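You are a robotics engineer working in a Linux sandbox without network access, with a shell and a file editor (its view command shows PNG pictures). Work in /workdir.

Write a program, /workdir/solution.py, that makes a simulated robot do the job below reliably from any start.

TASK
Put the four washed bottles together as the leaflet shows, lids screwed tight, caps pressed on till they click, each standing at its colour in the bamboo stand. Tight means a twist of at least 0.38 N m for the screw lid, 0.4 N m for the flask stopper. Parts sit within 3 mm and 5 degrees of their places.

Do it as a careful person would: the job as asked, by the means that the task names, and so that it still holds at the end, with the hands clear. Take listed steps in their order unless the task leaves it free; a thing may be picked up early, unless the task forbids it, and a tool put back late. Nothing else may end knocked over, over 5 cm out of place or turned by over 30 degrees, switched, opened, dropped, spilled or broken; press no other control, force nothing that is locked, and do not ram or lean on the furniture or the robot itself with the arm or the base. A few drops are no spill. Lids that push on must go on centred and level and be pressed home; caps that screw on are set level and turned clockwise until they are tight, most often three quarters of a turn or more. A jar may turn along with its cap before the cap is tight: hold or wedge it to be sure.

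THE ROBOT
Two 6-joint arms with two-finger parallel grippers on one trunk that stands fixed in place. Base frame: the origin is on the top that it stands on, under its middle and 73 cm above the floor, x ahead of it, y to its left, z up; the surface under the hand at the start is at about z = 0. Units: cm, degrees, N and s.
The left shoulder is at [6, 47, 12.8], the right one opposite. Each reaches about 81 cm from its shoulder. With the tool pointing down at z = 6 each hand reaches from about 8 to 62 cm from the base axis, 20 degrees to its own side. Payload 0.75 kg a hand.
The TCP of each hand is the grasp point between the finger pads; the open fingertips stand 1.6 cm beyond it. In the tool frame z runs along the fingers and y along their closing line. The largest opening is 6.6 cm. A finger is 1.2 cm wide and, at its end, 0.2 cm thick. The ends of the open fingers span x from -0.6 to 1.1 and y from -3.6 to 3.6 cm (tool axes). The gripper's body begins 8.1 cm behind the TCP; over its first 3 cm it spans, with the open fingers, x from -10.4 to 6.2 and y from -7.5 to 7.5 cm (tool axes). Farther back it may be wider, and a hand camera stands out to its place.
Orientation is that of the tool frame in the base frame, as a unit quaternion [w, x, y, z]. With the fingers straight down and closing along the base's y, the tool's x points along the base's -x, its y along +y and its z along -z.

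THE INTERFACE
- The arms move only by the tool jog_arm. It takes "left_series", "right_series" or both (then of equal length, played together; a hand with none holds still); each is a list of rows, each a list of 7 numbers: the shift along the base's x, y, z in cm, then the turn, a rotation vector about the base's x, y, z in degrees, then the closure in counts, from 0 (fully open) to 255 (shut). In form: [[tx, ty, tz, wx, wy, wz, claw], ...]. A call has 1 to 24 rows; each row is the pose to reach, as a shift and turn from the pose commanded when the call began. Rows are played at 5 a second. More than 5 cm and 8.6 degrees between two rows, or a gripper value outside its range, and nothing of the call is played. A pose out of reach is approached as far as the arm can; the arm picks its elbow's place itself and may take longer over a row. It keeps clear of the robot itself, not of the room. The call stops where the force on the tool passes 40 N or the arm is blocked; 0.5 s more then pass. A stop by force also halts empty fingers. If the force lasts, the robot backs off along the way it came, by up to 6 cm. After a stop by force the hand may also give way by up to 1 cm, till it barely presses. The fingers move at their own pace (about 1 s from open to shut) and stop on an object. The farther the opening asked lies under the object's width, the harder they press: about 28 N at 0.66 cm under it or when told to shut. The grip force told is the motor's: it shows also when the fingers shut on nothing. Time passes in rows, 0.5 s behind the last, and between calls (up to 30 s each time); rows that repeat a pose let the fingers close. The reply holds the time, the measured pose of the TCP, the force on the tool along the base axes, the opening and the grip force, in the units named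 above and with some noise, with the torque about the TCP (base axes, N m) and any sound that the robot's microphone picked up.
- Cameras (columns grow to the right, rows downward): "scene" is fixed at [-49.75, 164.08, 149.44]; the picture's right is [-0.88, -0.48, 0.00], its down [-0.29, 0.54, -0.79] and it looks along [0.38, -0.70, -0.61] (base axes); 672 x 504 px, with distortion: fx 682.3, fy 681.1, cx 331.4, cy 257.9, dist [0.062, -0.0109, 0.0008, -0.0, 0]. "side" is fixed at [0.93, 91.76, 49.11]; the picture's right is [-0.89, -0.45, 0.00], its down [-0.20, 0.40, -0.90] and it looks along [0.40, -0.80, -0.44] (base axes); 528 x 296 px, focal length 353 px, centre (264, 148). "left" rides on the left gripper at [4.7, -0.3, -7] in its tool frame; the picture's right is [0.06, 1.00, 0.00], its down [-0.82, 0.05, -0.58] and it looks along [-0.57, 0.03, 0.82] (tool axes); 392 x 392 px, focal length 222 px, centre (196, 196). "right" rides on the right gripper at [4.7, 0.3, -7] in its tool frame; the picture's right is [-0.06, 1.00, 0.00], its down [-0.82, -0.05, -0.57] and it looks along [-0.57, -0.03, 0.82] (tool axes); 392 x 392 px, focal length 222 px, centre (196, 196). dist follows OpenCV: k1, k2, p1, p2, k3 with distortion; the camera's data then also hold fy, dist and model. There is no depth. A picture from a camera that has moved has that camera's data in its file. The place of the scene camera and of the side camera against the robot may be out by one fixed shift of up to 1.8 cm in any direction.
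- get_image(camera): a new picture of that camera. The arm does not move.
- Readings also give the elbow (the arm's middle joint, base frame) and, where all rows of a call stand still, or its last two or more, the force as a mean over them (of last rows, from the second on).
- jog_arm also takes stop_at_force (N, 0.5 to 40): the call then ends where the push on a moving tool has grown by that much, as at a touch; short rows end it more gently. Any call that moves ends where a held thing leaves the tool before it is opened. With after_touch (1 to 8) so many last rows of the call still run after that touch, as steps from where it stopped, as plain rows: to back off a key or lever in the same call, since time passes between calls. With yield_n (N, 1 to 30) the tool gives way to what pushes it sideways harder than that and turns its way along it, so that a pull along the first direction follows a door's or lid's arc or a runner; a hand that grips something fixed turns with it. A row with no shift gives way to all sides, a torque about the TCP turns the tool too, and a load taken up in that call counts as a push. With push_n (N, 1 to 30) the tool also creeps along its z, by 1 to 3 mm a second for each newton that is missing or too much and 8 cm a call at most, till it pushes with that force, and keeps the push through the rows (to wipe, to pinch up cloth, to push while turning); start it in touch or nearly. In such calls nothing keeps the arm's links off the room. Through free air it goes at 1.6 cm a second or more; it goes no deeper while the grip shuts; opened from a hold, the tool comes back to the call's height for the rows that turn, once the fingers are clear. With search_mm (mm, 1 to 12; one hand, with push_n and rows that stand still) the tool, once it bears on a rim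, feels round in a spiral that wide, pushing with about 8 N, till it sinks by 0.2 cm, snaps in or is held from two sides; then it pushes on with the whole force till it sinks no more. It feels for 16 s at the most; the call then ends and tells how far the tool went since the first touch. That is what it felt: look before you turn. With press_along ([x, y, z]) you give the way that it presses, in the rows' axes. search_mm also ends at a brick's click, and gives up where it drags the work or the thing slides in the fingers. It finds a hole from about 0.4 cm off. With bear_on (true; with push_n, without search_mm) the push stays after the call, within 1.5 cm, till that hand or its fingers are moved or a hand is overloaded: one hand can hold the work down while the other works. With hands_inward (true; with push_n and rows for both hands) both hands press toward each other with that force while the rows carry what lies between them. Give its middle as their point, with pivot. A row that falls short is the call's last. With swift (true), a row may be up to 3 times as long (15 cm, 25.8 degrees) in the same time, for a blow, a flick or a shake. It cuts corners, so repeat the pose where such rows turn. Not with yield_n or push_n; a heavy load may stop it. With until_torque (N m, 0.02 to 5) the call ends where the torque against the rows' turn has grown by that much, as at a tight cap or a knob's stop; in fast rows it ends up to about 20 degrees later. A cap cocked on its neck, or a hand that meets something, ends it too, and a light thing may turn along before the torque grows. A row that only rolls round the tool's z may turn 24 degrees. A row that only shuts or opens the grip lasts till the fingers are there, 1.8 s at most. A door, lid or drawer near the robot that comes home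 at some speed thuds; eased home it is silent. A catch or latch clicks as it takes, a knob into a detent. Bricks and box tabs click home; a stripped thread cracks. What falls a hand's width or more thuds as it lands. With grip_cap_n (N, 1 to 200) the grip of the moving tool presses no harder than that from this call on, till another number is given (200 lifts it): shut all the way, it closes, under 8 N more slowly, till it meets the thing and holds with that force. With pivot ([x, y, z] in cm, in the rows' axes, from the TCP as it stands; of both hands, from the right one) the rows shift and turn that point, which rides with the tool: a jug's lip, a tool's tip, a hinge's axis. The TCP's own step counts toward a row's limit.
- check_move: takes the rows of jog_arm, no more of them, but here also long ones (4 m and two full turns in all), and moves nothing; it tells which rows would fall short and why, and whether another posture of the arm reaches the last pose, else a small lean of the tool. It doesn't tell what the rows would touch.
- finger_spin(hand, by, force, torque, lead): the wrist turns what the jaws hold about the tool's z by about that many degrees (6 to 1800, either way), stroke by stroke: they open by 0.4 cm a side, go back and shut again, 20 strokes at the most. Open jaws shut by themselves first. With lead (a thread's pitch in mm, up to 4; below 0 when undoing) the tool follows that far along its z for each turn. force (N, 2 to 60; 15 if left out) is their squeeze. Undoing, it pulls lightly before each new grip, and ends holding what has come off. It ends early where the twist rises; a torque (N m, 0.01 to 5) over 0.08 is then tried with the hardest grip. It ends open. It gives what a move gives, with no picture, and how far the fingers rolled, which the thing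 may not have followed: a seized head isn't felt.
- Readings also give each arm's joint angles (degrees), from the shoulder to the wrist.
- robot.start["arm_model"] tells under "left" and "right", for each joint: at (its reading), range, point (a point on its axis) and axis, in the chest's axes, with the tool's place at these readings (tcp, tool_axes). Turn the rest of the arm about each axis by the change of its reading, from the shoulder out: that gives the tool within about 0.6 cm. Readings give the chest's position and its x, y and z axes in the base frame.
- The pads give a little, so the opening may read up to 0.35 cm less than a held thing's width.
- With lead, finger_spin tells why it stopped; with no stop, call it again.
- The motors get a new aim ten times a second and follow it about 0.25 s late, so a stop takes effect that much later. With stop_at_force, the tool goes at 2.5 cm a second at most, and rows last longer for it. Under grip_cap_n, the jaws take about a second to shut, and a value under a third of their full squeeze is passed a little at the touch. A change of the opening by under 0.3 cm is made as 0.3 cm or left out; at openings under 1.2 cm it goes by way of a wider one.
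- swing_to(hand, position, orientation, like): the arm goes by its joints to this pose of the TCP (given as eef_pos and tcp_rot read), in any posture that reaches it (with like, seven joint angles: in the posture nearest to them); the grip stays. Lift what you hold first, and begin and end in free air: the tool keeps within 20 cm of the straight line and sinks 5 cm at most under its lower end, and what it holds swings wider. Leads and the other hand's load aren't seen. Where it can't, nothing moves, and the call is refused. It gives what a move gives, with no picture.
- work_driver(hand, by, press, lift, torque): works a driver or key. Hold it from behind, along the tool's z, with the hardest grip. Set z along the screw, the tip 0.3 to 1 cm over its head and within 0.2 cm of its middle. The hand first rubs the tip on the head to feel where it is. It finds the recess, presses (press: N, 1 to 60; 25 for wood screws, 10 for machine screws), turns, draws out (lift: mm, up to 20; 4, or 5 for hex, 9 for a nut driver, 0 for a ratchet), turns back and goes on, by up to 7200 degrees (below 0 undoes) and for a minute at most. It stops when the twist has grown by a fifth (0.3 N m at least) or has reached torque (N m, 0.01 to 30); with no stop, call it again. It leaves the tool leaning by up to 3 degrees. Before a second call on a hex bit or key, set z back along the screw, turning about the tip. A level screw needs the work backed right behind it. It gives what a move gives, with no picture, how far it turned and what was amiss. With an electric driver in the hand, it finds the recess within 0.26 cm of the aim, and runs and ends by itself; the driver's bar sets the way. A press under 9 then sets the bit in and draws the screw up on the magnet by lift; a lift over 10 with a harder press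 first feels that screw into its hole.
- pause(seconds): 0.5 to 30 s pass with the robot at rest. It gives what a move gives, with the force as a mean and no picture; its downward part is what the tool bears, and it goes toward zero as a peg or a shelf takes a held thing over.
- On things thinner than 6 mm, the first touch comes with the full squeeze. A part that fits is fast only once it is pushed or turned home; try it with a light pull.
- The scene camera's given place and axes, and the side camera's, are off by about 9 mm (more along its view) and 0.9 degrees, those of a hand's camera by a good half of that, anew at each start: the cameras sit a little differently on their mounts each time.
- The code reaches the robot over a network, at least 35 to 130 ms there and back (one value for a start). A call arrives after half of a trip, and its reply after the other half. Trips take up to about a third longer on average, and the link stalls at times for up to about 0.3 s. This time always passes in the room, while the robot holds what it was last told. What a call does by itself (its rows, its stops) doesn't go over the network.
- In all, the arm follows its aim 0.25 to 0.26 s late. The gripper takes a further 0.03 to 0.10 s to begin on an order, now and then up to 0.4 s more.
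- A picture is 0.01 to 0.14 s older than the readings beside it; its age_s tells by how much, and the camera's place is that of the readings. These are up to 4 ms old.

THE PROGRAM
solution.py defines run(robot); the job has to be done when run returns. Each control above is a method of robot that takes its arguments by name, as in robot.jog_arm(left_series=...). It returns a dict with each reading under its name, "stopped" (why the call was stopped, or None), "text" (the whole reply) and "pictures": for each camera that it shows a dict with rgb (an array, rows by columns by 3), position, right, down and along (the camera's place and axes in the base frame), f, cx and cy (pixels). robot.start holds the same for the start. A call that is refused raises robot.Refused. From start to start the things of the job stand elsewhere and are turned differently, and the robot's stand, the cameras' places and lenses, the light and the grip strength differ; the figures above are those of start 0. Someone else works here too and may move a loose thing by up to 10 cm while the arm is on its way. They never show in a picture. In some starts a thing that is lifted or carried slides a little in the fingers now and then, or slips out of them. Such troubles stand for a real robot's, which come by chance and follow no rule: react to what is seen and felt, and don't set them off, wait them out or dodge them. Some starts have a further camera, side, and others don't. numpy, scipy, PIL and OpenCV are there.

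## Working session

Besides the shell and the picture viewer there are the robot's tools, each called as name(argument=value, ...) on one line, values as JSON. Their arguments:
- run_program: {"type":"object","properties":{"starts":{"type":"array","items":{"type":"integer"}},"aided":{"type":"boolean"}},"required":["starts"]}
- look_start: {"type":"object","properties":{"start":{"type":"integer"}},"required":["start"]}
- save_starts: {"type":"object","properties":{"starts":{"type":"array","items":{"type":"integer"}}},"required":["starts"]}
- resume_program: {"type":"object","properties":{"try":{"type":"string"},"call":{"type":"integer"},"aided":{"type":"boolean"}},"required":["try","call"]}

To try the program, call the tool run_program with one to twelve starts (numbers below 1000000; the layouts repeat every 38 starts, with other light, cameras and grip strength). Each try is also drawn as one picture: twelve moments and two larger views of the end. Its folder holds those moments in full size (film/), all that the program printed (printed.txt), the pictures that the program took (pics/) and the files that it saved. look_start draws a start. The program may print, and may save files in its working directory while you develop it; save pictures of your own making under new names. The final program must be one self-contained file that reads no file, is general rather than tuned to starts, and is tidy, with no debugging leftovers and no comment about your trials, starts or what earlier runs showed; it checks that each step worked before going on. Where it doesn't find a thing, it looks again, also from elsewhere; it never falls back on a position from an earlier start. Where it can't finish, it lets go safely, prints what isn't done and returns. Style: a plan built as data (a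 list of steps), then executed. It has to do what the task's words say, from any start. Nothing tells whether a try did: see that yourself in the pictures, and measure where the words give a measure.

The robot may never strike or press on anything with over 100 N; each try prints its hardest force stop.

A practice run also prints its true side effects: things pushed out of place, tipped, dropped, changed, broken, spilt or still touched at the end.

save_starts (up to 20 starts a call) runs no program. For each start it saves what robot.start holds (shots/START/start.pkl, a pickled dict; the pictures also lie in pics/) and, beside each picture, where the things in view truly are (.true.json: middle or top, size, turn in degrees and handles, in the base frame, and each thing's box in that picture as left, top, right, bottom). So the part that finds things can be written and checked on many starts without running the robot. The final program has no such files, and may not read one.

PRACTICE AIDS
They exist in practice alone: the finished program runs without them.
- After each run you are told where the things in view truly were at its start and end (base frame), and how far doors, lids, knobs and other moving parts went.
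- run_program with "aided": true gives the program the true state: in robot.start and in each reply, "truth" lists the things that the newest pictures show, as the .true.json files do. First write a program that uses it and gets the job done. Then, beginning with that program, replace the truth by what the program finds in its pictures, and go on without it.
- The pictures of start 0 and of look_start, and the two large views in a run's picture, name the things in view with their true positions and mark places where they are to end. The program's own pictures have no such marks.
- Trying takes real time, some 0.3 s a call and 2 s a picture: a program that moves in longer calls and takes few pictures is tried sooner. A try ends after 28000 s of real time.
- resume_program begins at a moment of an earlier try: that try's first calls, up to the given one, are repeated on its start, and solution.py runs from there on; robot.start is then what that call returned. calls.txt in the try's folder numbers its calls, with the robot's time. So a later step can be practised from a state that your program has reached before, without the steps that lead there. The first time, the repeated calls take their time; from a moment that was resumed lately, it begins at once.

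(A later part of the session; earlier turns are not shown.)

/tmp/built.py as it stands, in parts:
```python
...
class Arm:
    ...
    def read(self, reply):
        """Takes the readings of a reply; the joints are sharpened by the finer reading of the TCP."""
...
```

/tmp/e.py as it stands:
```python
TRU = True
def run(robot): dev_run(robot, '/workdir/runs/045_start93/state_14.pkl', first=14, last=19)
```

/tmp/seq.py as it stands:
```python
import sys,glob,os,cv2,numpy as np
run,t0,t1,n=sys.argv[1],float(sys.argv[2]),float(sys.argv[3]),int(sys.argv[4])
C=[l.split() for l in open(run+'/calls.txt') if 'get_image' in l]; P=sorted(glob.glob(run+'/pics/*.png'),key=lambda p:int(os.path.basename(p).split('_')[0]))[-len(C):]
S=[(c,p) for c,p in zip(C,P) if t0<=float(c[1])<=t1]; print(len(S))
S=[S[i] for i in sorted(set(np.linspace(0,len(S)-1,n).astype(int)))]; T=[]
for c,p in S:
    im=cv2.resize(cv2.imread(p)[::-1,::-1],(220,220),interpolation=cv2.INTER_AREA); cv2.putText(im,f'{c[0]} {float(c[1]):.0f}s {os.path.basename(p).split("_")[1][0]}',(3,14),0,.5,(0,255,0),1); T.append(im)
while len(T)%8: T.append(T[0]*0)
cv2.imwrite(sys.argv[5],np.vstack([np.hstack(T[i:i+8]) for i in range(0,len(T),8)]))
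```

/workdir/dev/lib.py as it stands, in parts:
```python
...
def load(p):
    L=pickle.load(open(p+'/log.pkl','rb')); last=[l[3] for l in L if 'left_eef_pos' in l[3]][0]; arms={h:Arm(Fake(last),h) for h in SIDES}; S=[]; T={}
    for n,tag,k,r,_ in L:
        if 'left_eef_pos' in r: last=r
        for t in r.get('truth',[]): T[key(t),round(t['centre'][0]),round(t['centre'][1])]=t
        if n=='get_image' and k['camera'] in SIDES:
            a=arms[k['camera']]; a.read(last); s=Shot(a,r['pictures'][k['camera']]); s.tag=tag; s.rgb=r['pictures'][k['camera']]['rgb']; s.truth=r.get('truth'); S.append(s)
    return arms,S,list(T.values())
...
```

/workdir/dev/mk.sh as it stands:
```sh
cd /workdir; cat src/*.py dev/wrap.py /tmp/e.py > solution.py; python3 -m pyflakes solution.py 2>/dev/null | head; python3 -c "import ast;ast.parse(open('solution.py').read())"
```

```bash
cd /workdir; cat src/30_see.py
```

```text
# --------------------------------------------------------------------------- measuring in pictures

FOCAL, CENTRE, SIZE = 222.3, 195.5, 392
# colour: hue, its spread, least saturation
HUES = {"green": (132, 32, .28), "blue": (220, 22, .33), "red": (357, 15, .42), "yellow": (46, 8, .5),
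        "wood": (32, 9, .26)}


def project(eye, axes, points):
    local = (points - eye) @ axes
    return FOCAL * local[..., :2] / np.maximum(local[..., 2:], 0.3) + CENTRE


def sample(layer, pixels):
    """Values of a picture layer between its pixels."""
    flat = np.clip(pixels.reshape(-1, 2), -2, SIZE + 1).astype(np.float32)
    grid = np.vstack([flat, np.zeros((256 - len(flat) % 256, 2), np.float32)]).reshape(-1, 256, 2)
    values = cv2.remap(layer, grid[..., 0], grid[..., 1], cv2.INTER_LINEAR, borderMode=cv2.BORDER_CONSTANT)
    return values.reshape(-1, *layer.shape[2:])[:len(flat)].reshape(*pixels.shape[:-1], *layer.shape[2:])


def blurred(layer, sigma):
    return cv2.GaussianBlur(layer.astype(np.float32), (0, 0), sigma)


def ramp(value, low, high):
    return np.clip((value - low) / (high - low), 0, 1).astype(np.float32)


def ridges(image):
    """For each pixel on an edge, the doubled angle of its normal as a vector up to 1 long."""
    right, down = (cv2.Sobel(image, cv2.CV_32F, *way, scale=0.25) for way in ((1, 0), (0, 1)))
    xx, xy, yy = (right * right).sum(2), (right * down).sum(2), (down * down).sum(2)
    power = xx + yy + 1e-9
    weight = power / cv2.dilate(power, np.ones((3, 3), np.uint8)) / (power + 0.06 ** 2)
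    return np.dstack([(xx - yy) * weight, 2 * xy * weight])


def finger_corners(width, way):
    """One finger as its camera sees it: outer edge, the two corners of the tip, inner edge (tool frame)."""
    return np.array([[1.437, 1.758, -2.0], [0.715, 0.18, 1.6], [0.715, 0, 1.6], [-0.267, 0, 1.6],
                     [-2.498, 0.618, -4.5]]) * [1, way, 1] + [0, way * width / 2, 0]


class View:
    """What a hand camera can see at these joint readings, past fingers that are this far apart."""

    def __init__(self, model, q, width):
        self.model, self.q, self.width = model, q, width
        self.eye, self.axes = model.camera(q)
        self.mask_fingers()

    def mask_fingers(self):
        free = np.ones((SIZE, SIZE), np.uint8)
        for way in (-1, 1):
            outer, *tip, inner = project(*self.model.mount(), finger_corners(self.width, way))
            beyond = inner + unit(inner - tip[-1]) * 500
            side = CENTRE + way * 900
            cv2.fillPoly(free, [np.int32([(side, outer[1]), outer, *tip, beyond, (side, beyond[1])])], 0)
        free[[0, -1]] = free[:, [0, -1]] = 0
        self.free = cv2.erode(free, np.ones((7, 7), np.uint8))

    def pixels(self, points):
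        return project(self.eye, self.axes, points)

    def shows(self, points):
        return (sample(self.free, self.pixels(points)) > 0.9) & ((points - self.eye) @ self.axes[:, 2] > 2)

    def rays(self, pixels):
        return np.concatenate([(pixels - CENTRE) / FOCAL, np.ones(pixels.shape[:-1] + (1,))], -1) @ self.axes.T

    def on_level(self, pixels, height):
        rays = self.rays(pixels)
        return self.eye + rays * ((height - self.eye[2]) / np.minimum(rays[..., 2:], -0.05))

    def shift(self, step):
        self.eye, self.axes = self.eye + step[:3], spin(step[3:]) @ self.axes


class Shot(View):
    """A picture of a hand camera, with the table's colour made white."""

    def __init__(self, arm, picture):
        eye, axes, slope = slopes(lambda q: arm.model.camera(q, np.zeros(20)), arm.q)
        told = np.array(picture["position"]), np.c_[picture["right"], picture["down"], picture["along"]]
        weight = 1 / np.repeat([0.03, 0.08], 3)
        slope, miss = slope * weight[:, None], difference(*told, eye, axes) * weight
        q = arm.q + np.linalg.solve(slope.T @ slope + np.eye(6) / 0.2 ** 2, slope.T @ miss)
        super().__init__(arm.model, q, arm.width)
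        rgb = picture["rgb"]
        soft = blurred(rgb, 1.0)
        high, low = soft.max(2), soft.min(2)
        grey = (high - low < 0.35 * high) & (high < 250) & (self.free > 0)
        grey &= high >= np.percentile(high[grey], 40) if grey.sum() > 500 else False
        white = np.median(soft[grey], 0) if grey.any() else np.full(3, 180, np.float32)
        self.image = blurred(rgb / white, 0.7)
        self.ridges = ridges(self.image)
        hue, strength, value = cv2.split(cv2.cvtColor(blurred(rgb / white, 0.8), cv2.COLOR_RGB2HSV))
        tints = {colour: ramp(np.abs((hue - middle + 180) % 360 - 180), spread * 1.25, spread * 0.75)
                 * ramp(strength, least - 0.08, least + 0.08) * ramp(value, 0.06, 0.14)
                 for colour, (middle, spread, least) in HUES.items()}
        tints["wood"] *= ramp(strength, 0.76, 0.66)
        tints["black"] = ramp(value, 0.62, 0.48) * ramp(strength * value, 0.12, 0.07)
        busy = np.sqrt(blurred((value - blurred(value, 2)) ** 2, 1.6))
        tints["plain"] = ramp(strength * value, 0.14, 0.08) * ramp(busy, 0.012, 0.035)
        self.tints = {colour: (layer * 255).astype(np.uint8) for colour, layer in tints.items()}

    def tint(self, colour):
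        return self.tints[colour] * np.float32(1 / 255)


def normals_of(eye, axes, points, tangents):
    pixels = project(eye, axes, points)
    along = unit(project(eye, axes, points + 0.01 * tangents) - pixels)
    return pixels, np.c_[-along[:, 1], along[:, 0]]


def profiles(layer, pixels, normals, reach):
    """A layer's values across each edge, in half pixels, averaged a little along it."""
    steps = np.arange(-reach - 1, reach + 1.01, 0.5)
    line = pixels[:, None] + steps[:, None] * normals[:, None]
    along = np.c_[-normals[:, 1], normals[:, 0]][:, None]
    return steps[1:-1], sum(sample(layer, line + k * along) for k in (-1, 0, 1)) / 3


def peaks(steps, contrast):
    """Place and height of the best peak in each row, nearer ones preferred; height 0 if there is none."""
    inner = contrast[:, 1:-1]
    local = (inner >= contrast[:, :-2]) & (inner >= contrast[:, 2:])
    best = (inner * local * (1 - 0.6 * (steps[1:-1] / steps[-1]) ** 2)).argmax(1)
    rows = np.arange(len(best))
    left, top, right = (contrast[rows, best + k] for k in range(3))
    place = steps[best + 1] + 0.25 * np.clip((left - right) / np.minimum(left - 2 * top + right, -1e-9), -1, 1)
    return place, top * local[rows, best]


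def visible_outline(shot, thing, others):
    """The edge points of a thing that should show in a picture, and their tangents (world frame)."""
    eye = thing.to_own(shot.eye)
    points, tangents = thing.shape.outline(eye, 3.5 * np.linalg.norm(eye) / FOCAL)
    keep = shot.shows(thing.to_world(points))
    keep[keep] = ~thing.shape.hides(points[keep], eye, -0.04)
    points, tangents = thing.to_world(points[keep]), tangents[keep] @ thing.axes.T
    keep = ~hidden(shot, points, [other for other in others if other is not thing])
    return points[keep], tangents[keep]


def hidden(shot, points, things, margin=0.12):
    out = np.zeros(len(points), bool)
    rays = unit(points - shot.eye)
    for thing in things:
        middle = thing.middle() - shot.eye
        size = math.hypot(thing.shape.radius, thing.shape.height / 2) + margin
        near = (rays @ middle) ** 2 > middle @ middle - size ** 2
        if near.any():
            out[near] |= thing.shape.hides(thing.to_own(points[near]), thing.to_own(shot.eye), margin)
    return out


class Edges:
    """Where the outline of a thing was found in a picture, searched within reach pixels."""

    def __init__(self, shot, thing, others, reach):
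        self.shot, self.thing = shot, thing
        points, tangents = visible_outline(shot, thing, others)
        pixels, normals = normals_of(shot.eye, shot.axes, points, tangents)
        steps, values = profiles(shot.image, pixels, normals, reach)
        place, contrast = peaks(steps, np.linalg.norm(values[:, 2:] - values[:, :-2], axis=2))
        found = pixels + place[:, None] * normals
        keep = (contrast > 0.025) & (sample(shot.free, found) > 0.9)
        self.expected, self.points = len(points), thing.to_own(points[keep])
        self.normals, self.found, self.trust = normals[keep], found[keep], np.minimum(contrast[keep] / 0.1, 1)

    def misses(self):
        """World points, their misses in pixels, and how these grow as the points move."""
        shot, points = self.shot, self.thing.to_world(self.points)
        pixels = shot.pixels(points)
        depth = np.maximum((points - shot.eye) @ shot.axes[:, 2], 0.3)
        growth = np.c_[self.normals * FOCAL, -(self.normals * (pixels - CENTRE)).sum(1)] / depth[:, None]
        return points, ((pixels - self.found) * self.normals).sum(1), growth @ shot.axes.T

    def weights(self, miss, scale):
        return self.trust / (1 + (miss / scale) ** 2) / 0.8 ** 2

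    def agreement(self):
        """How many of the expected edge points lie on an edge, and their share."""
        count = float((self.trust * (np.abs(self.misses()[1]) < 0.9)).sum())
        return count, count / max(self.expected, 1)


def motion_rows(points, growth, pivot):
    return np.hstack([growth, np.radians(np.cross(points - pivot, growth))])


def fit(shots, thing, others, freedom, pivot=None, reaches=(5, 3, 2, 1.5)):
    """Moves a thing onto its edges. freedom's rows are the motions allowed, each one standard error long.

    Returns how many edge points agree in the end, their share, and the variance left of each freedom.
    """
    pivot = (thing.at if pivot is None else pivot).copy()
    freedom = np.asarray(freedom, float)
    used = np.zeros(len(freedom))
    for reach in reaches:
        found = [Edges(shot, thing, others, reach) for shot in shots]
        for _ in range(3):
            normal, pull = np.eye(len(freedom)), used.copy()
            for edges in found:
                points, miss, growth = edges.misses()
                rows = motion_rows(points, growth, pivot) @ freedom.T
                weighted = rows.T * edges.weights(miss, reach / 3.5)
                normal, pull = normal + weighted @ rows, pull + weighted @ miss
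            step = -np.linalg.solve(normal, pull)
            thing.shift(step @ freedom, pivot)
            used, pivot = used + step, pivot + (step @ freedom)[:3]
    count = sum(edges.agreement()[0] for edges in found)
    return count, count / max(sum(edges.expected for edges in found), 1), np.diag(np.linalg.inv(normal))


def lock(shot, things, others, span):
    """Shifts things on their level, by up to span, till their outline lies best on edges. Returns how well (to 1)."""
    step = min(np.linalg.norm(thing.top() - shot.eye) for thing in things) / FOCAL
    for span, step in ((span, max(step, span / 16)), (1.2 * max(step, span / 16), step / 2)):
        points, tangents = joined([visible_outline(shot, thing, [*things, *others]) for thing in things])
        if len(points) < 8:
            return 0.0
        points, tangents = points[::len(points) // 140 + 1], tangents[::len(points) // 140 + 1]
        x, y = normals_of(shot.eye, shot.axes, points, tangents)[1].T
        steps = np.arange(-round(span / step), round(span / step) + 1) * step
        shifts = np.stack(np.meshgrid(steps, steps, [0.0]), -1).reshape(-1, 3)
        pixels = shot.pixels(points + shifts[:, None])
        aligned = (sample(shot.ridges, pixels) * np.c_[x * x - y * y, 2 * x * y]).sum(2)
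        matches = (aligned * sample(shot.free, pixels)).mean(1)
        best = (matches - 0.04 * (shifts ** 2).sum(1) / span ** 2).argmax()
        for thing in things:
            thing.at = thing.at + shifts[best]
    return float(matches[best])


def anneal(score, starts, spread, rng, rounds=7, keep=25):
    """Random search for the best score, beginning with these candidates and narrowing as it goes."""
    for step in range(rounds):
        best = starts[np.argsort(-score(starts))[:keep]]
        jitter = rng.normal(size=(30 * keep, starts.shape[1])) * spread * 0.72 ** step
        starts = np.vstack([best, np.repeat(best, 30, 0) + jitter])
    values = score(starts)
    return starts[values.argmax()], values.max()


# --------------------------------------------------------------------------- calibrating the arms

def fit_mount(shots):
    """Finds the camera's place on its gripper from the outline of the fingers."""
    model = shots[0].model
    corners = [(finger_corners(shots[0].width, way), way) for way in (-1, 1)]
    points, tangents = joined([(edge[0], edge[1] * way) for c, way in corners for edge in (
        stroke(c[2], c[3], 5, 0.22), stroke(c[3], c[4], 24, 0.04), stroke(c[0], c[1], 24, 0.06))])
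    greys = [shot.image.mean(2) for shot in shots]
    soft = blurred(np.clip(np.max(greys, 0), 0.3, 0.65), 2)
    shifts = np.stack(np.meshgrid(*[np.arange(-1.35, 1.36, 0.15)] * 3), -1).reshape(-1, 1, 3)
    normals = normals_of(model.lens, model.lens_axes, points, tangents)[1]
    pixels = np.clip(project(model.lens + shifts, model.lens_axes, points), 5, SIZE - 6)
    error = np.zeros(20)
    error[14:17] = shifts[(sample(soft, pixels + 4 * normals) - sample(soft, pixels - 4 * normals)).sum(1).argmax(), 0]
    for reach in (8, 5, 3, 2, 2, 2):
        lens, axes = model.mount(error)
        pixels, normals = normals_of(lens, axes, points, tangents)
        depth = (points - lens) @ axes[:, 2]
        growth = (np.c_[normals * FOCAL, -(normals * (pixels - CENTRE)).sum(1)] / depth[:, None]) @ axes.T
        rows = motion_rows(points, growth, lens)
        normal = np.diag(Model.SPREAD[14:] ** -2.0)
        pull = normal @ error[14:]
        for grey in greys:
            steps, values = profiles(grey, pixels, normals, reach)
            place, contrast = peaks(steps, (values[:, 2:] - values[:, :-2]) * (values[:, :-2] < 0.7))
            good = (contrast > 0.05) & (pixels > reach + 2).all(1) & (pixels < SIZE - reach - 3).all(1)
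            weighted = rows.T * good / (1 + (place * 4 / reach) ** 2) / (0.1 * len(greys))
            normal, pull = normal + weighted @ rows, pull + weighted @ place
        error[14:] -= np.linalg.solve(normal, pull)
    model.error[14:] = model.prior[14:] = error[14:]
    model.prior_weight[14:, 14:] = normal
    for shot in shots:
        shot.mask_fingers()


def spot_stand(shot, stand, doubt, rng):
    """Finds the stand by its colours, then turns and shifts the picture's camera to fit its edges.

    doubt is how far (degrees) the camera may be turned. A stand not yet found is put where it is seen.
    """
    shape, top = stand.shape, stand.shape.height
    along = np.linspace(-17, 17, 11)
    layers = [(blurred(shot.tint("wood"), 1.5), [(x, y, top) for x in along for y in (-2.7, 0.3, 3.6)], 1.0),
              (blurred(shot.tint("wood"), 1.5), [(x, y, 2) for x in along for y in (-8, 8)]
               + [(x, y, 2) for x in (-21, 21) for y in (-3, -1, 1, 3)], -1.0)]
    layers += [(blurred(shot.tint(colour), 2.5), [(x + d, shape.MARK_Y, top) for d in (-1.5, 0, 1.5)], 3.0)
               for colour, (x, _) in shape.HOLES.items()]
    wrist = shot.model.tool(shot.q)[3]

    def score(guess):
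        turn = np.swapaxes(spin(guess[:, 3:]), 1, 2)
        total = -0.5 * (guess[:, 3:] ** 2).sum(1) / doubt ** 2
        for layer, points, weight in layers:
            world = np.array(points) @ about(2, -guess[:, 2]) + np.c_[guess[:, :2], np.zeros(len(guess))][:, None]
            total += weight * sample(layer, shot.pixels((world - wrist) @ np.swapaxes(turn, 1, 2) + wrist)).sum(1)
        return total

    count = 5000
    turns = rng.normal(size=(count, 3)) * doubt
    if stand.at is None:
        wood = np.argwhere(cv2.erode(shot.tint("wood") * shot.free, np.ones((3, 3))) > 0.7)[:, ::-1]
        if len(wood) < 300:
            return 0
        places = np.c_[shot.on_level(wood[rng.integers(len(wood), size=count)].astype(float), top)[:, :2],
                       rng.uniform(-180, 180, count)]
        turns *= 0.3
    else:
        yaw = math.degrees(math.atan2(stand.axes[1, 0], stand.axes[0, 0]))
        places = np.r_[stand.at[:2], yaw] + rng.normal(size=(count, 3)) * 0.4 * doubt
    spread = np.r_[1.5, 1.5, 4, np.full(3, doubt * 0.5)] * (1 if stand.at is None else 0.6)
    guess = anneal(score, np.c_[places, turns], spread, rng, rounds=9)[0]
    seen = Thing(stand.name, stand.colour, shape, np.r_[guess[:2], 0], about(2, guess[2]))
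    flat = seen.at, seen.axes
    seen.shift(np.r_[0, 0, 0, -guess[3:]], wrist)
    agreeing, share, _ = fit([shot], seen, [], np.diag([1, 1, 1, 3, 3, 3]), shot.eye, (8, 6, 4, 3, 2, 1.5))
    if agreeing < 70 or share < 0.42:
        return 0
    if stand.at is None:
        stand.at, stand.axes = flat
    shot.eye, shot.axes = stand.to_world(seen.to_own(shot.eye)), stand.axes @ seen.axes.T @ shot.axes
    return agreeing


def adjust(shots, things, reaches):
    """Fits the arms' errors, the cameras' poses and the things' places on the table to all edges at once."""
    models = list({shot.model.side: shot.model for shot in shots}.values())
    blocks, size = {}, 0
    for item, length in [(m, 20) for m in models] + [(t, 3) for t in things] + [(s, 6) for s in shots]:
        blocks[id(item)], size = np.arange(size, size + length), size + length
    stray = np.repeat([0.06, 0.12], 3)
    for reach in reaches:
        found = [Edges(shot, thing, things, reach) for shot in shots for thing in things
                 if shot.shows(thing.to_world([[0, 0, 0], [0, 0, thing.shape.height], [8, 0, 3], [-8, 0, 3]])).any()]
        for _ in range(3):
            normal, pull = np.eye(size) * 1e-3, np.zeros(size)

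            def add(items, rows, miss, weights):
                index = np.concatenate([blocks[id(item)] for item in items])
                normal[np.ix_(index, index)] += (rows.T * weights) @ rows
                pull[index] += (rows.T * weights) @ miss

            for edges in found:
                points, miss, growth = edges.misses()
                rows = np.hstack([motion_rows(points, growth, edges.thing.at)[:, [0, 1, 5]],
                                  -motion_rows(points, growth, edges.shot.eye)])
                add([edges.thing, edges.shot], rows, miss, edges.weights(miss, reach / 3.5))
            for shot in shots:
                eye, axes, slope = slopes(lambda error: shot.model.camera(shot.q, error), shot.model.error)
                miss = difference(shot.eye, shot.axes, eye, axes)
                shot.stray = np.linalg.norm(miss / stray)
                add([shot.model, shot], np.hstack([-slope, np.eye(6)]), miss, stray ** -2 / (1 + (shot.stray / 6) ** 2))
            for model in models:
                index = blocks[id(model)]
                normal[np.ix_(index, index)] += model.prior_weight
                pull[index] += model.prior_weight @ (model.error - model.prior)
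            step = -np.linalg.solve(normal, pull)
            for model in models:
                model.error += step[blocks[id(model)]]
            for thing in things:
                x, y, yaw = step[blocks[id(thing)]]
                thing.shift(np.array([x, y, 0, 0, 0, yaw]), thing.at)
            for shot in shots:
                shot.shift(step[blocks[id(shot)]])


def fit_arms(shots, stand):
    """Fits the arms' errors and the stand's place to the camera poses that spot_stand found."""
    models = list({shot.model.side: shot.model for shot in shots}.values())
    size, stray = 20 * len(models) + 3, np.repeat([0.15, 0.3], 3)
    for turn in range(8):
        normal, pull = np.eye(size) * 1e-3, np.zeros(size)
        for shot in shots:
            eye, axes, slope = slopes(lambda error: shot.model.camera(shot.q, error), shot.model.error)
            miss = difference(shot.eye, shot.axes, eye, axes)
            rows = np.zeros((6, size))
            first = 20 * models.index(shot.model)
            rows[:, first:first + 20] = -slope
            rows[:, -3:] = np.c_[np.eye(6)[:, :2], np.r_[np.radians(np.cross(UP, shot.eye - stand.at)), UP]]
            shot.stray = np.linalg.norm(miss / stray)
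            weighted = rows.T * stray ** -2 / (1 + (shot.stray / max(4, 60 / 2 ** turn)) ** 2)
            normal, pull = normal + weighted @ rows, pull + weighted @ miss
        for k, model in enumerate(models):
            normal[20 * k:20 * k + 20, 20 * k:20 * k + 20] += model.prior_weight
            pull[20 * k:20 * k + 20] += model.prior_weight @ (model.error - model.prior)
        step = -np.linalg.solve(normal, pull)
        for k, model in enumerate(models):
            model.error += step[20 * k:20 * k + 20]
        poses = [(stand.to_own(shot.eye), stand.axes.T @ shot.axes) for shot in shots]
        stand.shift(np.array([step[-3], step[-2], 0, 0, 0, step[-1]]), stand.at)
        for shot, (eye, axes) in zip(shots, poses):
            shot.eye, shot.axes = stand.to_world(eye), stand.axes @ axes
```

```bash
cd /workdir; python3 /tmp/seq.py runs/047_start109 1130 1250 32 /tmp/m.png; awk '$2>1130' runs/047_start109/calls.txt | awk '{printf "%s:%s%s ", $1,$2,($4=="get_image"?"*":"")}'
```

```text
34
797:1132.1 798:1132.2* 799:1134.1 800:1135.2 801:1136.0 802:1136.1* 803:1137.3 804:1138.7 805:1138.9* 806:1140.2 807:1141.1 808:1141.9 809:1142.8 810:1143.6 811:1144.8 812:1144.9* 813:1146.3 814:1147.2 815:1148.0 816:1148.8 817:1149.7 818:1150.5 819:1151.5 820:1152.3 821:1153.2 822:1154.0 823:1154.8 824:1155.0* 825:1156.9 826:1157.0* 827:1159.2 828:1159.3* 829:1162.4 830:1162.6* 831:1164.7 832:1164.8* 833:1166.9 834:1167.0* 835:1170.2 836:1170.3* 837:1173.2 838:1177.9 839:1178.0* 840:1182.7 841:1183.5 842:1185.0 843:1185.1* 844:1187.2 845:1187.3* 846:1189.2 847:1189.3* 848:1191.4 849:1191.5* 850:1194.0 851:1194.2* 852:1196.4 853:1196.6* 854:1199.0 855:1199.2* 856:1200.9 857:1201.9 858:1204.9 859:1205.1* 860:1206.8 861:1206.9* 862:1210.2 863:1210.3* 864:1213.9 865:1214.0*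 866:1215.8 867:1215.9* 868:1219.2 869:1219.3* 870:1222.8 871:1223.0* 872:1224.7 873:1224.8* 874:1228.1 875:1228.2* 876:1231.8 877:1231.9* 878:1233.7 879:1233.8* 880:1237.1 881:1237.2* 882:1240.8 883:1240.9* 884:1242.7 885:1242.8* 886:1246.2 887:1246.3* 888:1249.0 889:1249.9 
```

View /tmp/m.png

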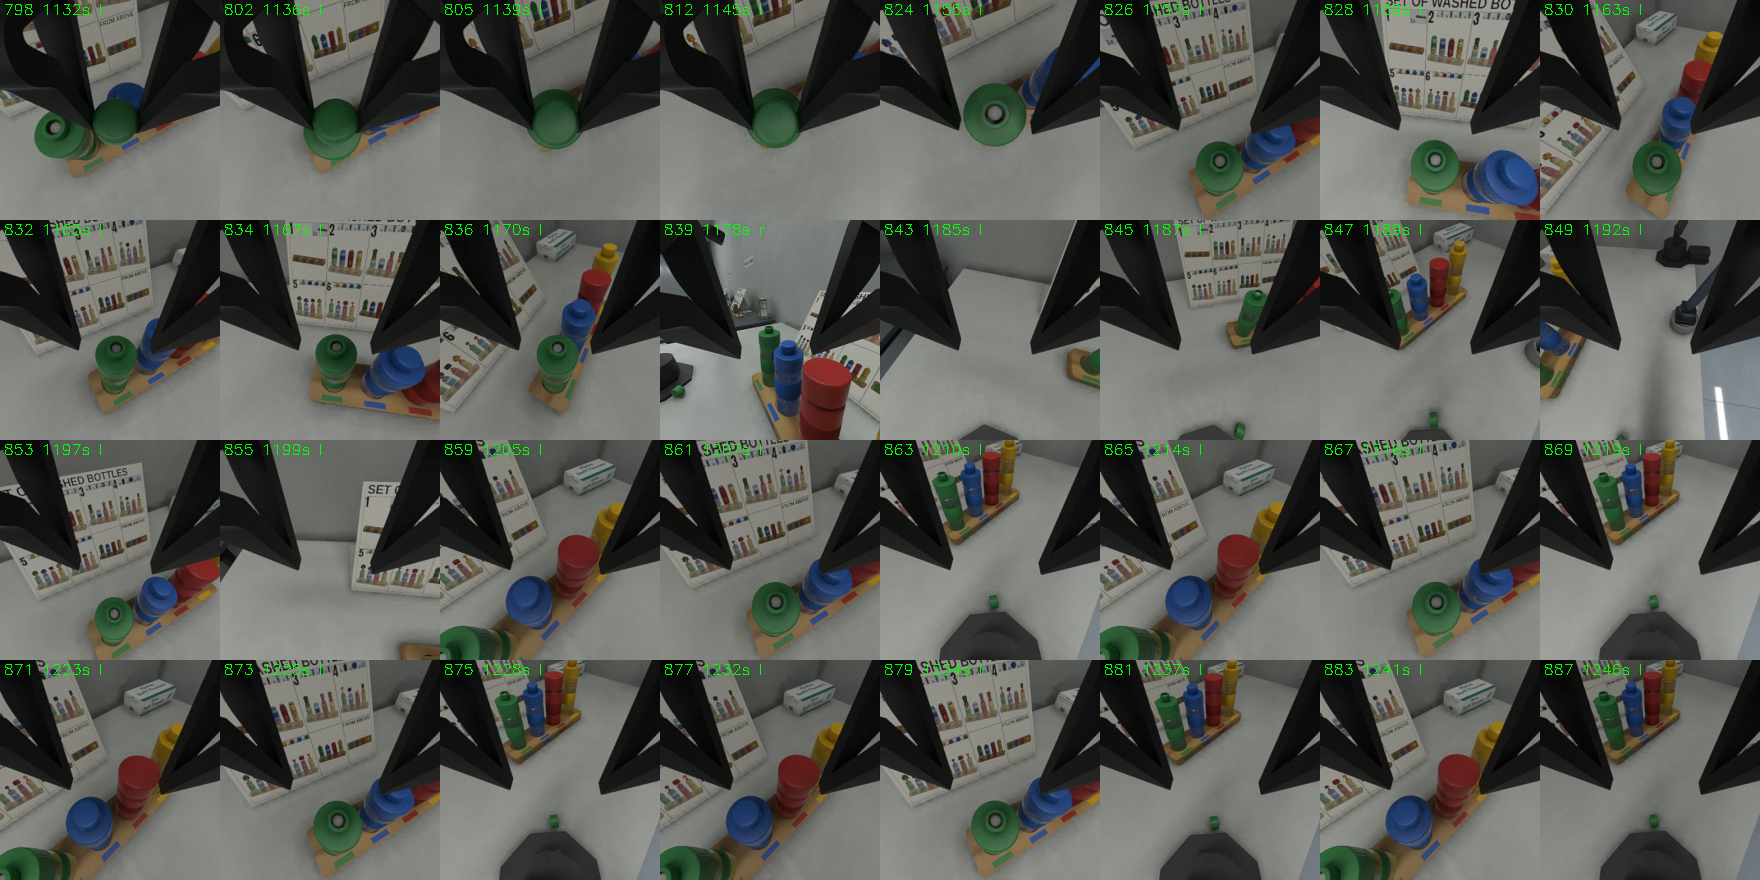

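```bash
cd /workdir; cat src/40_arm.py src/50_plan.py
```

```text
# --------------------------------------------------------------------------- driving an arm

class Arm:
    """One arm: its readings, and moves that allow for the friction in its soft joints."""

    def __init__(self, robot, side):
        self.robot, self.side, self.model = robot, side, Model(side)
        self.claw, self.held, self.heard = 0, None, set()
        self.read(robot.start)
        self.lag, self.lag_known = self.band(self.q, 0), False

    def read(self, reply):
        """Takes the readings of a reply; the joints are sharpened by the finer reading of the TCP."""
        def value(name):
            return np.array(reply[f"{self.side}_{name}"], float)

        told, rot = np.delete(value("joint angles"), 2), value("tcp_rot")
        weight = 1 / np.repeat([0.015, 0.08], 3)
        tcp, axes, slope = slopes(lambda q: forward(self.side, q), told)
        miss = difference(value("eef_pos"), Rotation.from_quat(np.roll(rot, -1)).as_matrix(), tcp, axes) * weight
        slope = slope * weight[:, None]
        self.q = told + np.linalg.solve(slope.T @ slope + np.eye(6) / 0.035 ** 2, slope.T @ miss)
        self.width, self.force, self.torque = float(value("gripper_width")), value("contact_force"), value("torque")
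        self.stopped = reply.get("stopped")
        self.heard.update(re.findall("[a-z]+", " ".join(re.findall("heard:(.*)", reply.get("text", "")))))

    def pose(self):
        return self.model.tool(self.q)[:2]

    def point(self, local):
        """Where a point of the tool frame is now."""
        tcp, axes = self.pose()
        return tcp + axes @ local

    def has_lost(self):
        return self.held is not None and self.width < self.held.width - 0.8

    def band(self, q, way):
        """By how much the command must lead each joint that moves this way (-1 to 1)."""
        lever = np.linalg.norm((forward(self.side, q)[3] - SHOULDER[self.side])[:2])
        middle = np.array([0, -0.027 * lever, -0.3, 0, -0.14, 0.05])
        return middle + way * np.array([0.18, 0.4 + 0.015 * lever, 0.45, 0.2, 0.28, 0.2])

    def play(self, path, **options):
        """Sends up to 24 joint vectors as the rows of one call. True if it ran to its end."""
        start, way, last = self.q, np.zeros(6), self.q
        origin, origin_axes = forward(self.side, start + self.lag)[:2]
        rows, at, at_axes = [], origin, origin_axes
        for q in path:
            way, last = np.clip(way + (q - last) / np.array([.2, .1, .12, .3, .3, .3]), -1, 1), q
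            aim = q + self.band(q, way)
            tcp, axes = forward(self.side, aim)[:2]
            step = difference(tcp, axes, at, at_axes)
            pieces = int(max(np.linalg.norm(step[:3]) / 4.9, np.linalg.norm(step[3:]) / 8.4)) + 1
            for part in np.arange(1, pieces + 1) / pieces:
                rows.append(difference(at + step[:3] * part, spin(step[3:] * part) @ at_axes, origin, origin_axes))
            at, at_axes = tcp, axes
        self.jog(rows[:24], **options)
        if self.stopped or options or len(rows) > 24:
            self.forget_lag(start)
        else:
            self.learn_lag(aim - self.q, way, start)
        return not self.stopped

    def jog(self, rows, **options):
        series = [[float(x) for x in row] + [int(self.claw)] for row in rows]
        try:
            self.read(self.robot.jog_arm(**{self.side + "_series": series}, **options))
        except self.robot.Refused as refusal:
            raise Trouble(f"a move of the {self.side} arm was refused: {refusal}") from refusal

    def forget_lag(self, start):
        self.lag, self.lag_known = self.band(self.q, np.clip((self.q - start) / 0.5, -1, 1) * 0.5), False

    def learn_lag(self, lag, way, start):
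        moved = (np.abs(way) > 0.9) & (np.abs(self.q - start) > 0.15)
        far = np.abs(self.q - start).max() > 15 or not self.lag_known
        usual = self.band(self.q, way)
        gain = np.where(moved, 0.8 if far else np.array([.4, .8, .5, .4, .4, .4]), np.array([.3, 0, 0, .3, .3, .3]))
        self.lag = np.clip(lag + gain * (usual - lag), self.band(self.q, -1) - 0.15, self.band(self.q, 1) + 0.15)
        self.lag_known = True

    def follow(self, corners, pace=3.4):
        """Goes by straight lines in joint space through these corners, easing in and out."""
        knots = np.vstack([self.q, *corners])
        dense = np.vstack([np.linspace(a, b, 25)[:-1] for a, b in zip(knots, knots[1:])] + [knots[-1]])
        tcp, axes = forward(self.side, dense)[:2]
        turned = np.linalg.norm(spin_of(axes[1:] @ np.swapaxes(axes[:-1], 1, 2)), axis=1)
        cost = np.max([np.linalg.norm(np.diff(tcp, axis=0), axis=1) / pace, turned / (2.1 * pace),
                       np.abs(np.diff(dense, axis=0)).max(1) / (2.6 * pace)], axis=0)
        along = np.r_[0, np.cumsum(cost)]
        ease = min(1.5, along[-1])
        count = int(math.ceil(along[-1] + ease + 1e-6))
        speed = np.minimum(np.minimum(np.arange(1, count + 1), np.arange(count, 0, -1)) / 2.5, 1)
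        marks = np.cumsum(speed) / speed.sum() * along[-1]
        path = np.stack([np.interp(marks, along, dense[:, j]) for j in range(6)], 1)
        return all(self.play(piece) for piece in np.array_split(path, math.ceil(count / 21)))

    def reach(self, point, goal, axes, pace=2.5):
        """Takes a point of the tool frame along a straight line to goal."""
        tcp, now = self.pose()
        at, q, corners = tcp + now @ point, self.q, []
        turn = spin_of(axes @ now.T)
        count = int(max(np.linalg.norm(goal - at) / 3, np.linalg.norm(turn) / 15)) + 1
        for part in np.arange(1, count + 1) / count:
            q = self.model.refine(q, point, at + (goal - at) * part, spin(turn * part) @ now)
            corners.append(q)
        return self.follow(corners, pace)

    def settle(self, point, goal, axes, within=0.08, height=0.15, tries=7):
        """Corrects until a point of the tool frame is at goal; the last bit is left to the wrist."""
        for _ in range(tries):
            tcp, now = self.pose()
            miss = difference(goal, axes, tcp + now @ point, now)
            side, level = np.linalg.norm(miss[:2]), np.linalg.norm(miss[3:5])
            if side < within and abs(miss[2]) < height and level < 1.0:
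                return True
            if side < 0.25 and abs(miss[2]) < height and level < 0.7:
                def pose_of(q):
                    at, tool = self.model.tool(q)[:2]
                    return at + tool @ point, tool

                slope = slopes(pose_of, self.q)[2][:2, 3:5]
                q = self.q.copy()
                q[3:5] += np.linalg.solve(slope.T @ slope + 0.002 * np.eye(2), slope.T @ miss[:2])
            else:
                q = self.model.refine(self.q, point, goal, axes)
            if not self.play([q]):
                break
        return False

    def set_width(self, width, **options):
        self.claw = int(round(255 * (1 - np.clip(width, 0, OPEN) / OPEN)))
        self.jog([np.zeros(6)], **options)
# --------------------------------------------------------------------------- keeping clear of things

# Balls (x, y, z, radius) in the tool frame that cover one finger, measured from its pad, and the gripper's body.
FINGER = np.array([[.22, .1, 1.2, .55], [.1, .45, .2, .9], [0, .9, -1.5, 1.5], [-.2, 1.4, -4, 2.3],
                   [0, 1.5, -6.6, 2.6]])
BODY = np.array([[0, -5.4, -9.8, 2.6], [0, -2, -9.8, 2.8], [0, 2, -9.8, 2.8], [0, 5.4, -9.8, 2.6], [4.2, 0, -8.9, 2.5],
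                 [4, 0, -12, 2.7], [0, 0, -13.5, 4], [0, 0, -17.5, 4.2], [0, 0, -21, 4.6], [-4.5, 0, -12.5, 3],
                 [-8, -2, -12.5, 3], [-8, 2, -12.5, 3], [-8, -2, -15.5, 3], [-8, 2, -15.5, 3]])
# Upright cylinders (x, y, radius, height) of the robot itself: the camera post and the arms' feet.
TRUNK = [(-1, -1.5, 6.5, 70)] + [(6, y, r, h) for y in (-47, 47) for r, h in ((10, 2.5), (6, 16))]
# The robot keeps this box round its gripper's body out of these cylinders round its shoulders.
CASE = np.array([(x, y, -9.5) for x in (6.2, -2, -10.4) for y in (-7.5, -3.75, 0, 3.75, 7.5)])
GUARDS = [(6, y, 8, 20) for y in (-47, 47)]
LEVER = np.array([0.8, 0.8, 0.6, 0.3, 0.35, 0.15])  # about how far the hand moves with a degree of each joint


@dataclass
class Hold:
    """A thing in the fingers and its pose in the tool frame."""
    thing: Thing
    at: np.ndarray
    axes: np.ndarray
    width: float
    share: float = 0.85  # of its outline that was found in the last picture

    @classmethod
    def of(cls, thing, tcp, tool, *rest):
        return cls(thing, (thing.at - tcp) @ tool, tool.T @ thing.axes, *rest)

    def upright(self, tool, axis=UP):
        """The tool axes nearest to these with which the thing is upright, or points along another axis."""
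        return spin(np.degrees(np.cross(tool @ self.axes[:, 2], axis))) @ tool

    def carry(self, tcp, tool):
        self.thing.at, self.thing.axes = tcp + tool @ self.at, tool @ self.axes

    def balls(self):
        shape = self.thing.shape
        points = np.vstack([ring(max(shape.radius_at(z) - 0.3, 0), z, 7)[0]
                            for z in np.linspace(0.35, shape.height - 0.35, int(shape.height / 3) + 2)])
        return np.c_[points @ self.axes.T + self.at, np.full(len(points), 0.35)]


def outside(*gaps):
    """Distance from a convex body, given how far a point lies beyond each of its faces."""
    gaps = np.stack(np.broadcast_arrays(*gaps))
    return np.linalg.norm(np.maximum(gaps, 0), axis=0) + np.minimum(gaps.max(0), 0)


def arm_balls(model, q, width, hold=None):
    """Centres (poses x balls x 3) and radii of the balls that cover an arm; the last seven are its links."""
    fingers = [FINGER * [1, way, 1, 1] + [0, way * width / 2, 0, 0] for way in (-1, 1)]
    balls = np.vstack(fingers + [BODY] + ([hold.balls()] if hold else []))
    tcp, axes, elbow, wrist = model.tool(np.atleast_2d(q))
    links = [wrist + (elbow - wrist) * part for part in (0.2, 0.4, 0.6, 0.8, 1)]
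    links += [elbow + (SHOULDER[model.side] - elbow) * part for part in (0.25, 0.5)]
    centres = np.concatenate([balls[:, :3] @ np.swapaxes(axes, 1, 2) + tcp[:, None], np.stack(links, 1)], 1)
    return centres, np.r_[balls[:, 3], np.full(7, 4.5)]


class Room:
    """What stands on the table, and ways for an arm between it all."""

    def __init__(self, arms, things):
        self.arms, self.things = arms, things
        self.leaflet = None  # the middle of its lower edge, and its axes with x pointing behind it
        self.clutter = []  # upright cylinders round whatever else was seen
        self.span = (-57.0, 57.0)
        self.rng = np.random.default_rng(1)

    def standing(self):
        held = [arm.held.thing for arm in self.arms if arm.held]
        return [thing for thing in self.things if thing.at is not None and thing not in held]

    def add_clutter(self, cloud):
        """Marks groups of spots above the table that belong to nothing known."""
        cloud = cloud[((cloud > [45, -75, 1.5]) & (cloud < [78, 75, 18])).all(1)]
        cloud = cloud[np.abs((cloud - self.leaflet[0]) @ self.leaflet[1][:, 1]) > 21]
        cloud = cloud[self.distance(cloud) > 2.5] if len(cloud) else cloud
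        cloud = cloud[(np.linalg.norm(cloud[:, None] - cloud, axis=-1) < 3).sum(1) > 5]
        for x, y, z in cloud[np.argsort(-cloud[:, 2])]:
            if self.from_posts(np.array([x, y, z]), self.clutter) > 0:
                self.clutter.append((x, y, 1.5, z + 1))

    def behind_leaflet(self, points):
        if self.leaflet is None:
            return np.full(points.shape[:-1], 99.0)
        depth, along, height = np.moveaxis((points - self.leaflet[0]) @ self.leaflet[1], -1, 0)
        return outside(np.abs(along) - 21.5, np.maximum(height * 0.5 - depth * 0.866, height - 27), depth - 24)

    def bodies(self, ignore=()):
        """Sets of points whose hulls cover all that is known to be in the way of a look at the table."""
        bodies = [hull_points(thing) for thing in self.things if thing.at is not None and thing not in ignore]
        bodies += [post_points(*post) for post in TRUNK]
        if self.leaflet is not None:
            side = [(-0.8, 0), (15, 27.5), (24, 0)]
            bodies.append([(x, y, z) for x, z in side for y in (-22, 22)] @ self.leaflet[1].T + self.leaflet[0])
        return bodies

    def free_places(self, middle, reach, spacing, ignore=()):
        """A grid of the places on the table, round middle, where a thing could stand."""
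        steps = np.arange(-reach, reach + 0.01, spacing)
        places = np.stack(np.meshgrid(middle[0] + steps, middle[1] + steps, [0.0]), -1).reshape(-1, 3)
        away = np.min([np.linalg.norm(places[:, :2] - shoulder[:2], axis=1) for shoulder in SHOULDER.values()], 0)
        places = places[(places[:, 0] > -4) & (places[:, 0] < 77) & (np.abs(places[:, 1]) < 85) & (away < 76)]
        return places[np.minimum(self.distance(places + UP, ignore), self.from_posts(places + UP, TRUNK)) > 1]

    def distance(self, points, ignore=()):
        """From points to the nearest thing on the table."""
        nearest = self.behind_leaflet(points)
        low, high = points.reshape(-1, 3).min(0) - 6, points.reshape(-1, 3).max(0) + 6
        for thing in self.standing():
            shape = thing.shape
            if thing in ignore or np.linalg.norm(np.clip(thing.at, low, high) - thing.at) > shape.radius + shape.height:
                continue
            x, y, z = np.moveaxis(thing.to_own(points), -1, 0)
            level = np.abs(z - shape.height / 2) - shape.height / 2
            if isinstance(shape, StandShape):
                nearest = np.minimum(nearest, outside(np.abs(x) - shape.HALF[0], np.abs(y) - shape.HALF[1], level))
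            else:
                nearest = np.minimum(nearest, outside(np.hypot(x, y) - shape.radius, level))
        return np.minimum(nearest, self.from_posts(points, self.clutter))

    @staticmethod
    def from_posts(points, posts):
        if not len(posts):
            return np.full(points.shape[:-1], 99.0)
        x, y, radius, height = np.transpose(posts)
        points = points[..., None]
        away = np.hypot(points[..., 0, :] - x, points[..., 1, :] - y)
        return outside(away - radius, points[..., 2, :] - height).min(-1)

    def clearance(self, arm, q, width=None, hold=None, ignore=(), low=False):
        """For each pose, the least gap between the arm (with what it holds) and the room.

        With low, the fingertips and what they hold may come down to the table.
        """
        centres, radii = arm_balls(arm.model, q, arm.width if width is None else width, hold)
        gaps = self.distance(centres, [*ignore, hold.thing] if hold else ignore)
        gaps = np.min([gaps, centres[..., 2] + 1.5 * low * (radii < 1), 81 - centres[..., 0],
                       centres[..., 1] - self.span[0] + 5, self.span[1] + 5 - centres[..., 1]], 0)
        gaps[:, :-7] = np.minimum(gaps[:, :-7], self.from_posts(centres[:, :-7], TRUNK))
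        tcp, axes = arm.model.tool(np.atleast_2d(q))[:2]
        case = CASE @ np.swapaxes(axes, 1, 2) + tcp[:, None]
        return np.minimum((gaps - radii).min(1), self.from_posts(case, GUARDS).min(1))

    def apart(self, arm, q):
        """For each pose, the least gap to the other arm."""
        other = self.arms[1 - self.arms.index(arm)]
        centres, radii = arm_balls(arm.model, q, arm.width, arm.held)
        theirs, sizes = arm_balls(other.model, other.q, other.width, other.held)
        if np.abs(centres[..., 1] - theirs[0, :, 1].mean()).min() > 35:
            return np.full(len(centres), 99.0)
        return (np.linalg.norm(centres[:, :, None] - theirs[0], axis=-1) - radii[:, None] - sizes).min((1, 2)) - 1

    def waypoints(self, arm, start, goal, count):
        """Poses that a way from start to goal may lead through: over its ends, near them, and all over the table."""
        rng, side, ends = self.rng, arm.side, arm.model.tool(np.array([start, goal]))[0]
        kind, end = rng.random(count), rng.integers(2, size=count)
        blend = np.where(kind < 0.25, end, rng.uniform(-0.4, 1.4, count).clip(0, 1))
        tcp, tools = arm.model.tool(start + (goal - start) * blend[:, None])[:2]
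        points = ends[end] + rng.normal(size=(count, 3)) * (rng.uniform(0, 9, count) * (kind > 0.05))[:, None]
        points[:, 2] = ends[end, 2] + 22 * rng.random(count) ** 1.5
        far = kind > 0.5
        points[far] = (ends[0] + (ends[1] - ends[0]) * rng.random((count, 1)) + rng.normal(size=(count, 3)) * 11)[far]
        points[far, 2] = rng.uniform(ends[:, 2].min(), 40, far.sum())
        tools = about(2, heading(side, points) - heading(side, tcp) + far * rng.normal(size=count) * 10) @ tools
        if not arm.held:
            tools[kind > 0.7] = tool_axes(heading(side, points), rng.uniform(0, 40, count))[kind > 0.7]
        elif arm.held.thing.stands():
            tools = arm.held.upright(arm.held.upright(tools))
        q = arm.model.joints(points, tools)
        return q[in_range(q)]

    def route(self, arm, goal, margin, effort):
        """Corners of a way in joint space from where the arm is to goal, or None."""
        start, hold = arm.q, arm.held
        ends, end_axes = arm.model.tool(np.array([start, goal]))[:2]

        def gaps(q):
            return np.minimum(self.clearance(arm, q, hold=hold), self.apart(arm, q))

        def is_clear(q):
            tcp, axes = arm.model.tool(q)[:2]
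            needed = (slack + 0.3 * np.linalg.norm(tcp[:, None] - ends, axis=-1)).min(1).clip(None, margin)
            if hold:
                least_upright = min(0.975, 1.5 * (end_axes @ hold.axes)[:, 2, 2].min() - 0.51)
                needed[(axes @ hold.axes)[:, 2, 2] < least_upright] = np.inf
            return gaps(q) >= needed

        def passable(pairs):
            lines = [np.linspace(a, b, int(np.linalg.norm((a - b) * LEVER) / 1.6) + 3)[1:-1] for a, b in pairs]
            firsts = np.cumsum([0] + [len(line) for line in lines[:-1]])
            return np.logical_and.reduceat(is_clear(np.vstack(lines)), firsts)

        slack = gaps(np.array([start, goal])) - 0.15
        if passable([(start, goal)])[0]:
            return [goal]
        nodes = self.waypoints(arm, start, goal, effort)
        nodes = np.vstack([start, goal, nodes[is_clear(nodes)]])
        lengths = cdist(nodes * LEVER, nodes * LEVER)
        linked = lengths <= np.sort(lengths, 1)[:, min(16, len(nodes) - 1), None]
        linked[:2] = lengths[:2] <= np.sort(lengths[:2], 1)[:, min(50, len(nodes) - 1), None]
        graph, passed = csr_matrix(np.triu(linked | linked.T, 1) * (lengths + 1) ** 1.2), set()
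        for _ in range(effort // 5):
            before = dijkstra(graph, directed=False, indices=0, return_predecessors=True)[1]
            if before[1] < 0:
                return None
            way = [1]
            while way[0]:
                way.insert(0, before[way[0]])
            links = [link for link in map(tuple, np.sort(np.c_[way[:-1], way[1:]], 1)) if link not in passed]
            for link, good in zip(links, passable(nodes[np.array(links)]) if links else ()):
                if good:
                    passed.add(link)
                else:
                    graph[link] = np.inf
            if passed.issuperset(links):
                corners = []
                while len(way) > 1:
                    shortcuts = passable([(nodes[way[0]], nodes[k]) for k in way[1:]])
                    way = way[1 + max(np.flatnonzero(shortcuts), default=0):]
                    corners.append(nodes[way[0]])
                return corners
        return None
```

```bash
cd /workdir; cat > /tmp/zoom.py <<'E'
import sys,glob,os,cv2,json,numpy as np
run=sys.argv[1]; want=sys.argv[2:]
C=[l.split() for l in open(run+'/calls.txt') if 'get_image' in l]; P=sorted(glob.glob(run+'/pics/*.png'),key=lambda p:int(os.path.basename(p).split('_')[0]))[-len(C):]
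T=[]
for c,p in zip(C,P):
    if c[0] in want:
        j=json.load(open(p[:-4]+'.json')); print(c[:2],os.path.basename(p),j['position'],j['along'])
        im=cv2.imread(p)[::-1,::-1][120:290,111:281]; im=(255*(im/255.)**.6).astype(np.uint8)
        T.append(cv2.resize(im,(400,400),interpolation=cv2.INTER_CUBIC))
cv2.imwrite('/tmp/m.png',np.hstack(T))
E
python3 /tmp/zoom.py runs/047_start109 802 805 812 824
```

```text
['802', '1136.1'] 860_left.png [37.44, 27.59, 30.79] [0.2342, -0.2211, -0.9467]
['805', '1138.9'] 863_left.png [38.89, 26.92, 30.39] [0.0684, -0.1138, -0.9912]
['812', '1144.9'] 870_left.png [39.18, 26.79, 30.36] [0.0364, -0.0967, -0.9946]
['824', '1155.0'] 883_left.png [39.14, 26.85, 29.8] [0.0142, -0.0895, -0.9959]
```

View /tmp/m.png

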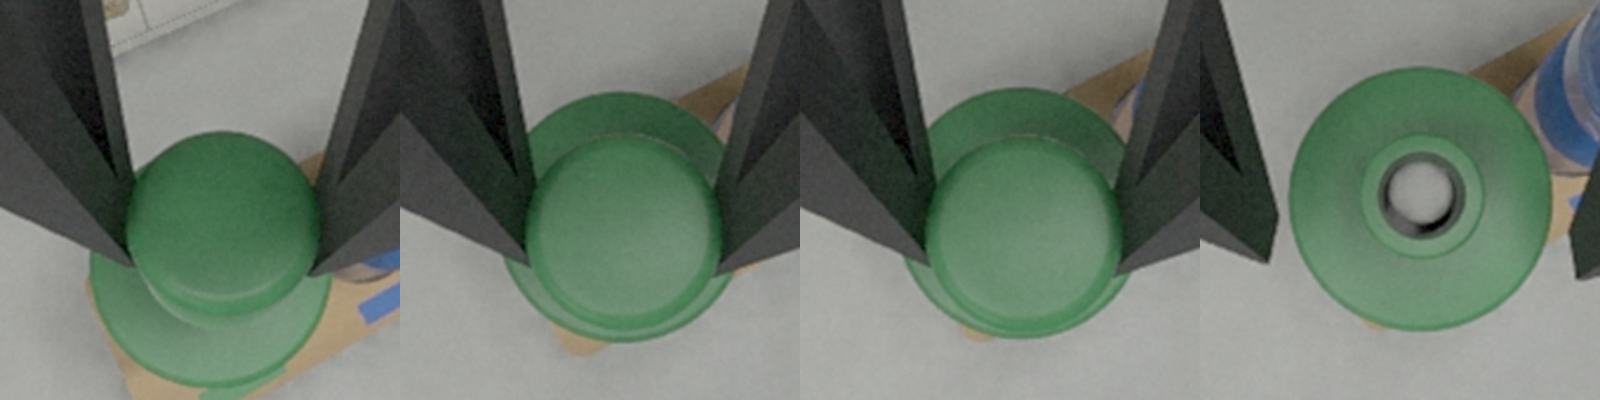

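```bash
cd /workdir; cat > solution.py <<'E'
def run(robot):
    robot.pause(seconds=.5)
    r = robot.get_image(camera='scene')
    print([(t['name'], t.get('centre'), t.get('tilt')) for t in r['truth'] if t['name'] == 'tea basket'], r.get('left_eef_pos'))
    open('helper.txt', 'w').write(open('/workdir/dev/mk.sh').read())
E
```

```text
(no output)
```

resume_program(try="047_start110", call=171, aided=true)

```text
start 110: the program ran to its end; ended at 218 s after 2 calls; force stops 0; side effects: none; picture: runs/048_start110/film.png
truly, at the start (base frame, cm): bamboo bottle stand middle [37.6, -1.3, 1.7], turned -90.0 degrees; infuser bottle middle [52.2, 26.8, 8.0], turned -45.0 degrees; fruit basket middle [27.1, -37.1, 4.9], turned 58.0 degrees; pip sieve middle [41.9, -28.4, 1.3], turned 173.0 degrees; mixer bottle middle [65.2, -36.9, 7.5], turned -6.0 degrees; wire mixing ball middle [15.8, 15.3, 1.8], turned -72.0 degrees; strainer middle [50.0, -44.4, 1.3], turned 140.0 degrees; tea flask middle [58.2, 36.2, 8.3], turned -115.0 degrees; tea basket middle [42.0, 23.8, 3.6], turned -15.0 degrees; filter bottle middle [56.0, -30.8, 8.5], turned 7.0 degrees; filter holder middle [16.1, 7.6, 4.1], turned -65.0 degrees; carbon filter middle [17.3, -54.9, 2.6], turned -31.0 degrees; screw lid middle [18.2, -25.0, 2.3], turned 167.0 degrees; spout cap middle [22.8, 9.7, 1.0], turned 17.0 degrees; screw lid middle [23.2, 25.8, 2.2], turned 66.0 degrees; spout cap middle [14.7, -4.7, 1.0], turned 105.0 degrees
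truly, at the end (base frame, cm): bamboo bottle stand middle [37.6, -1.3, 1.7], turned -90.0 degrees; infuser bottle middle [38.0, 12.2, 8.8], turned -68.0 degrees; fruit basket middle [27.1, -37.1, 4.9], turned 58.0 degrees; pip sieve middle [41.9, -28.4, 1.3], turned 173.0 degrees; mixer bottle middle [38.1, 3.1, 8.3], turned 42.0 degrees; wire mixing ball middle [15.8, 15.3, 1.8], turned -72.0 degrees; strainer middle [50.0, -44.4, 1.3], turned 140.0 degrees; tea flask middle [37.9, -5.8, 9.1], turned -162.0 degrees; tea basket middle [42.0, 23.8, 3.6], turned -15.0 degrees; filter bottle middle [37.7, -14.9, 9.3], turned 34.0 degrees; filter holder middle [37.7, -14.9, 14.9], turned -101.0 degrees; carbon filter middle [17.3, -54.9, 2.6], turned -31.0 degrees; screw lid middle [18.2, -25.0, 2.3], turned 167.0 degrees; spout cap middle [22.8, 9.7, 1.0], turned 17.0 degrees; screw lid middle [23.2, 25.8, 2.2], turned 66.0 degrees; spout cap middle [14.7, -4.7, 1.0], turned 105.0 degrees
[('tea basket', [42.0, 23.8, 3.6], 0)] None
```

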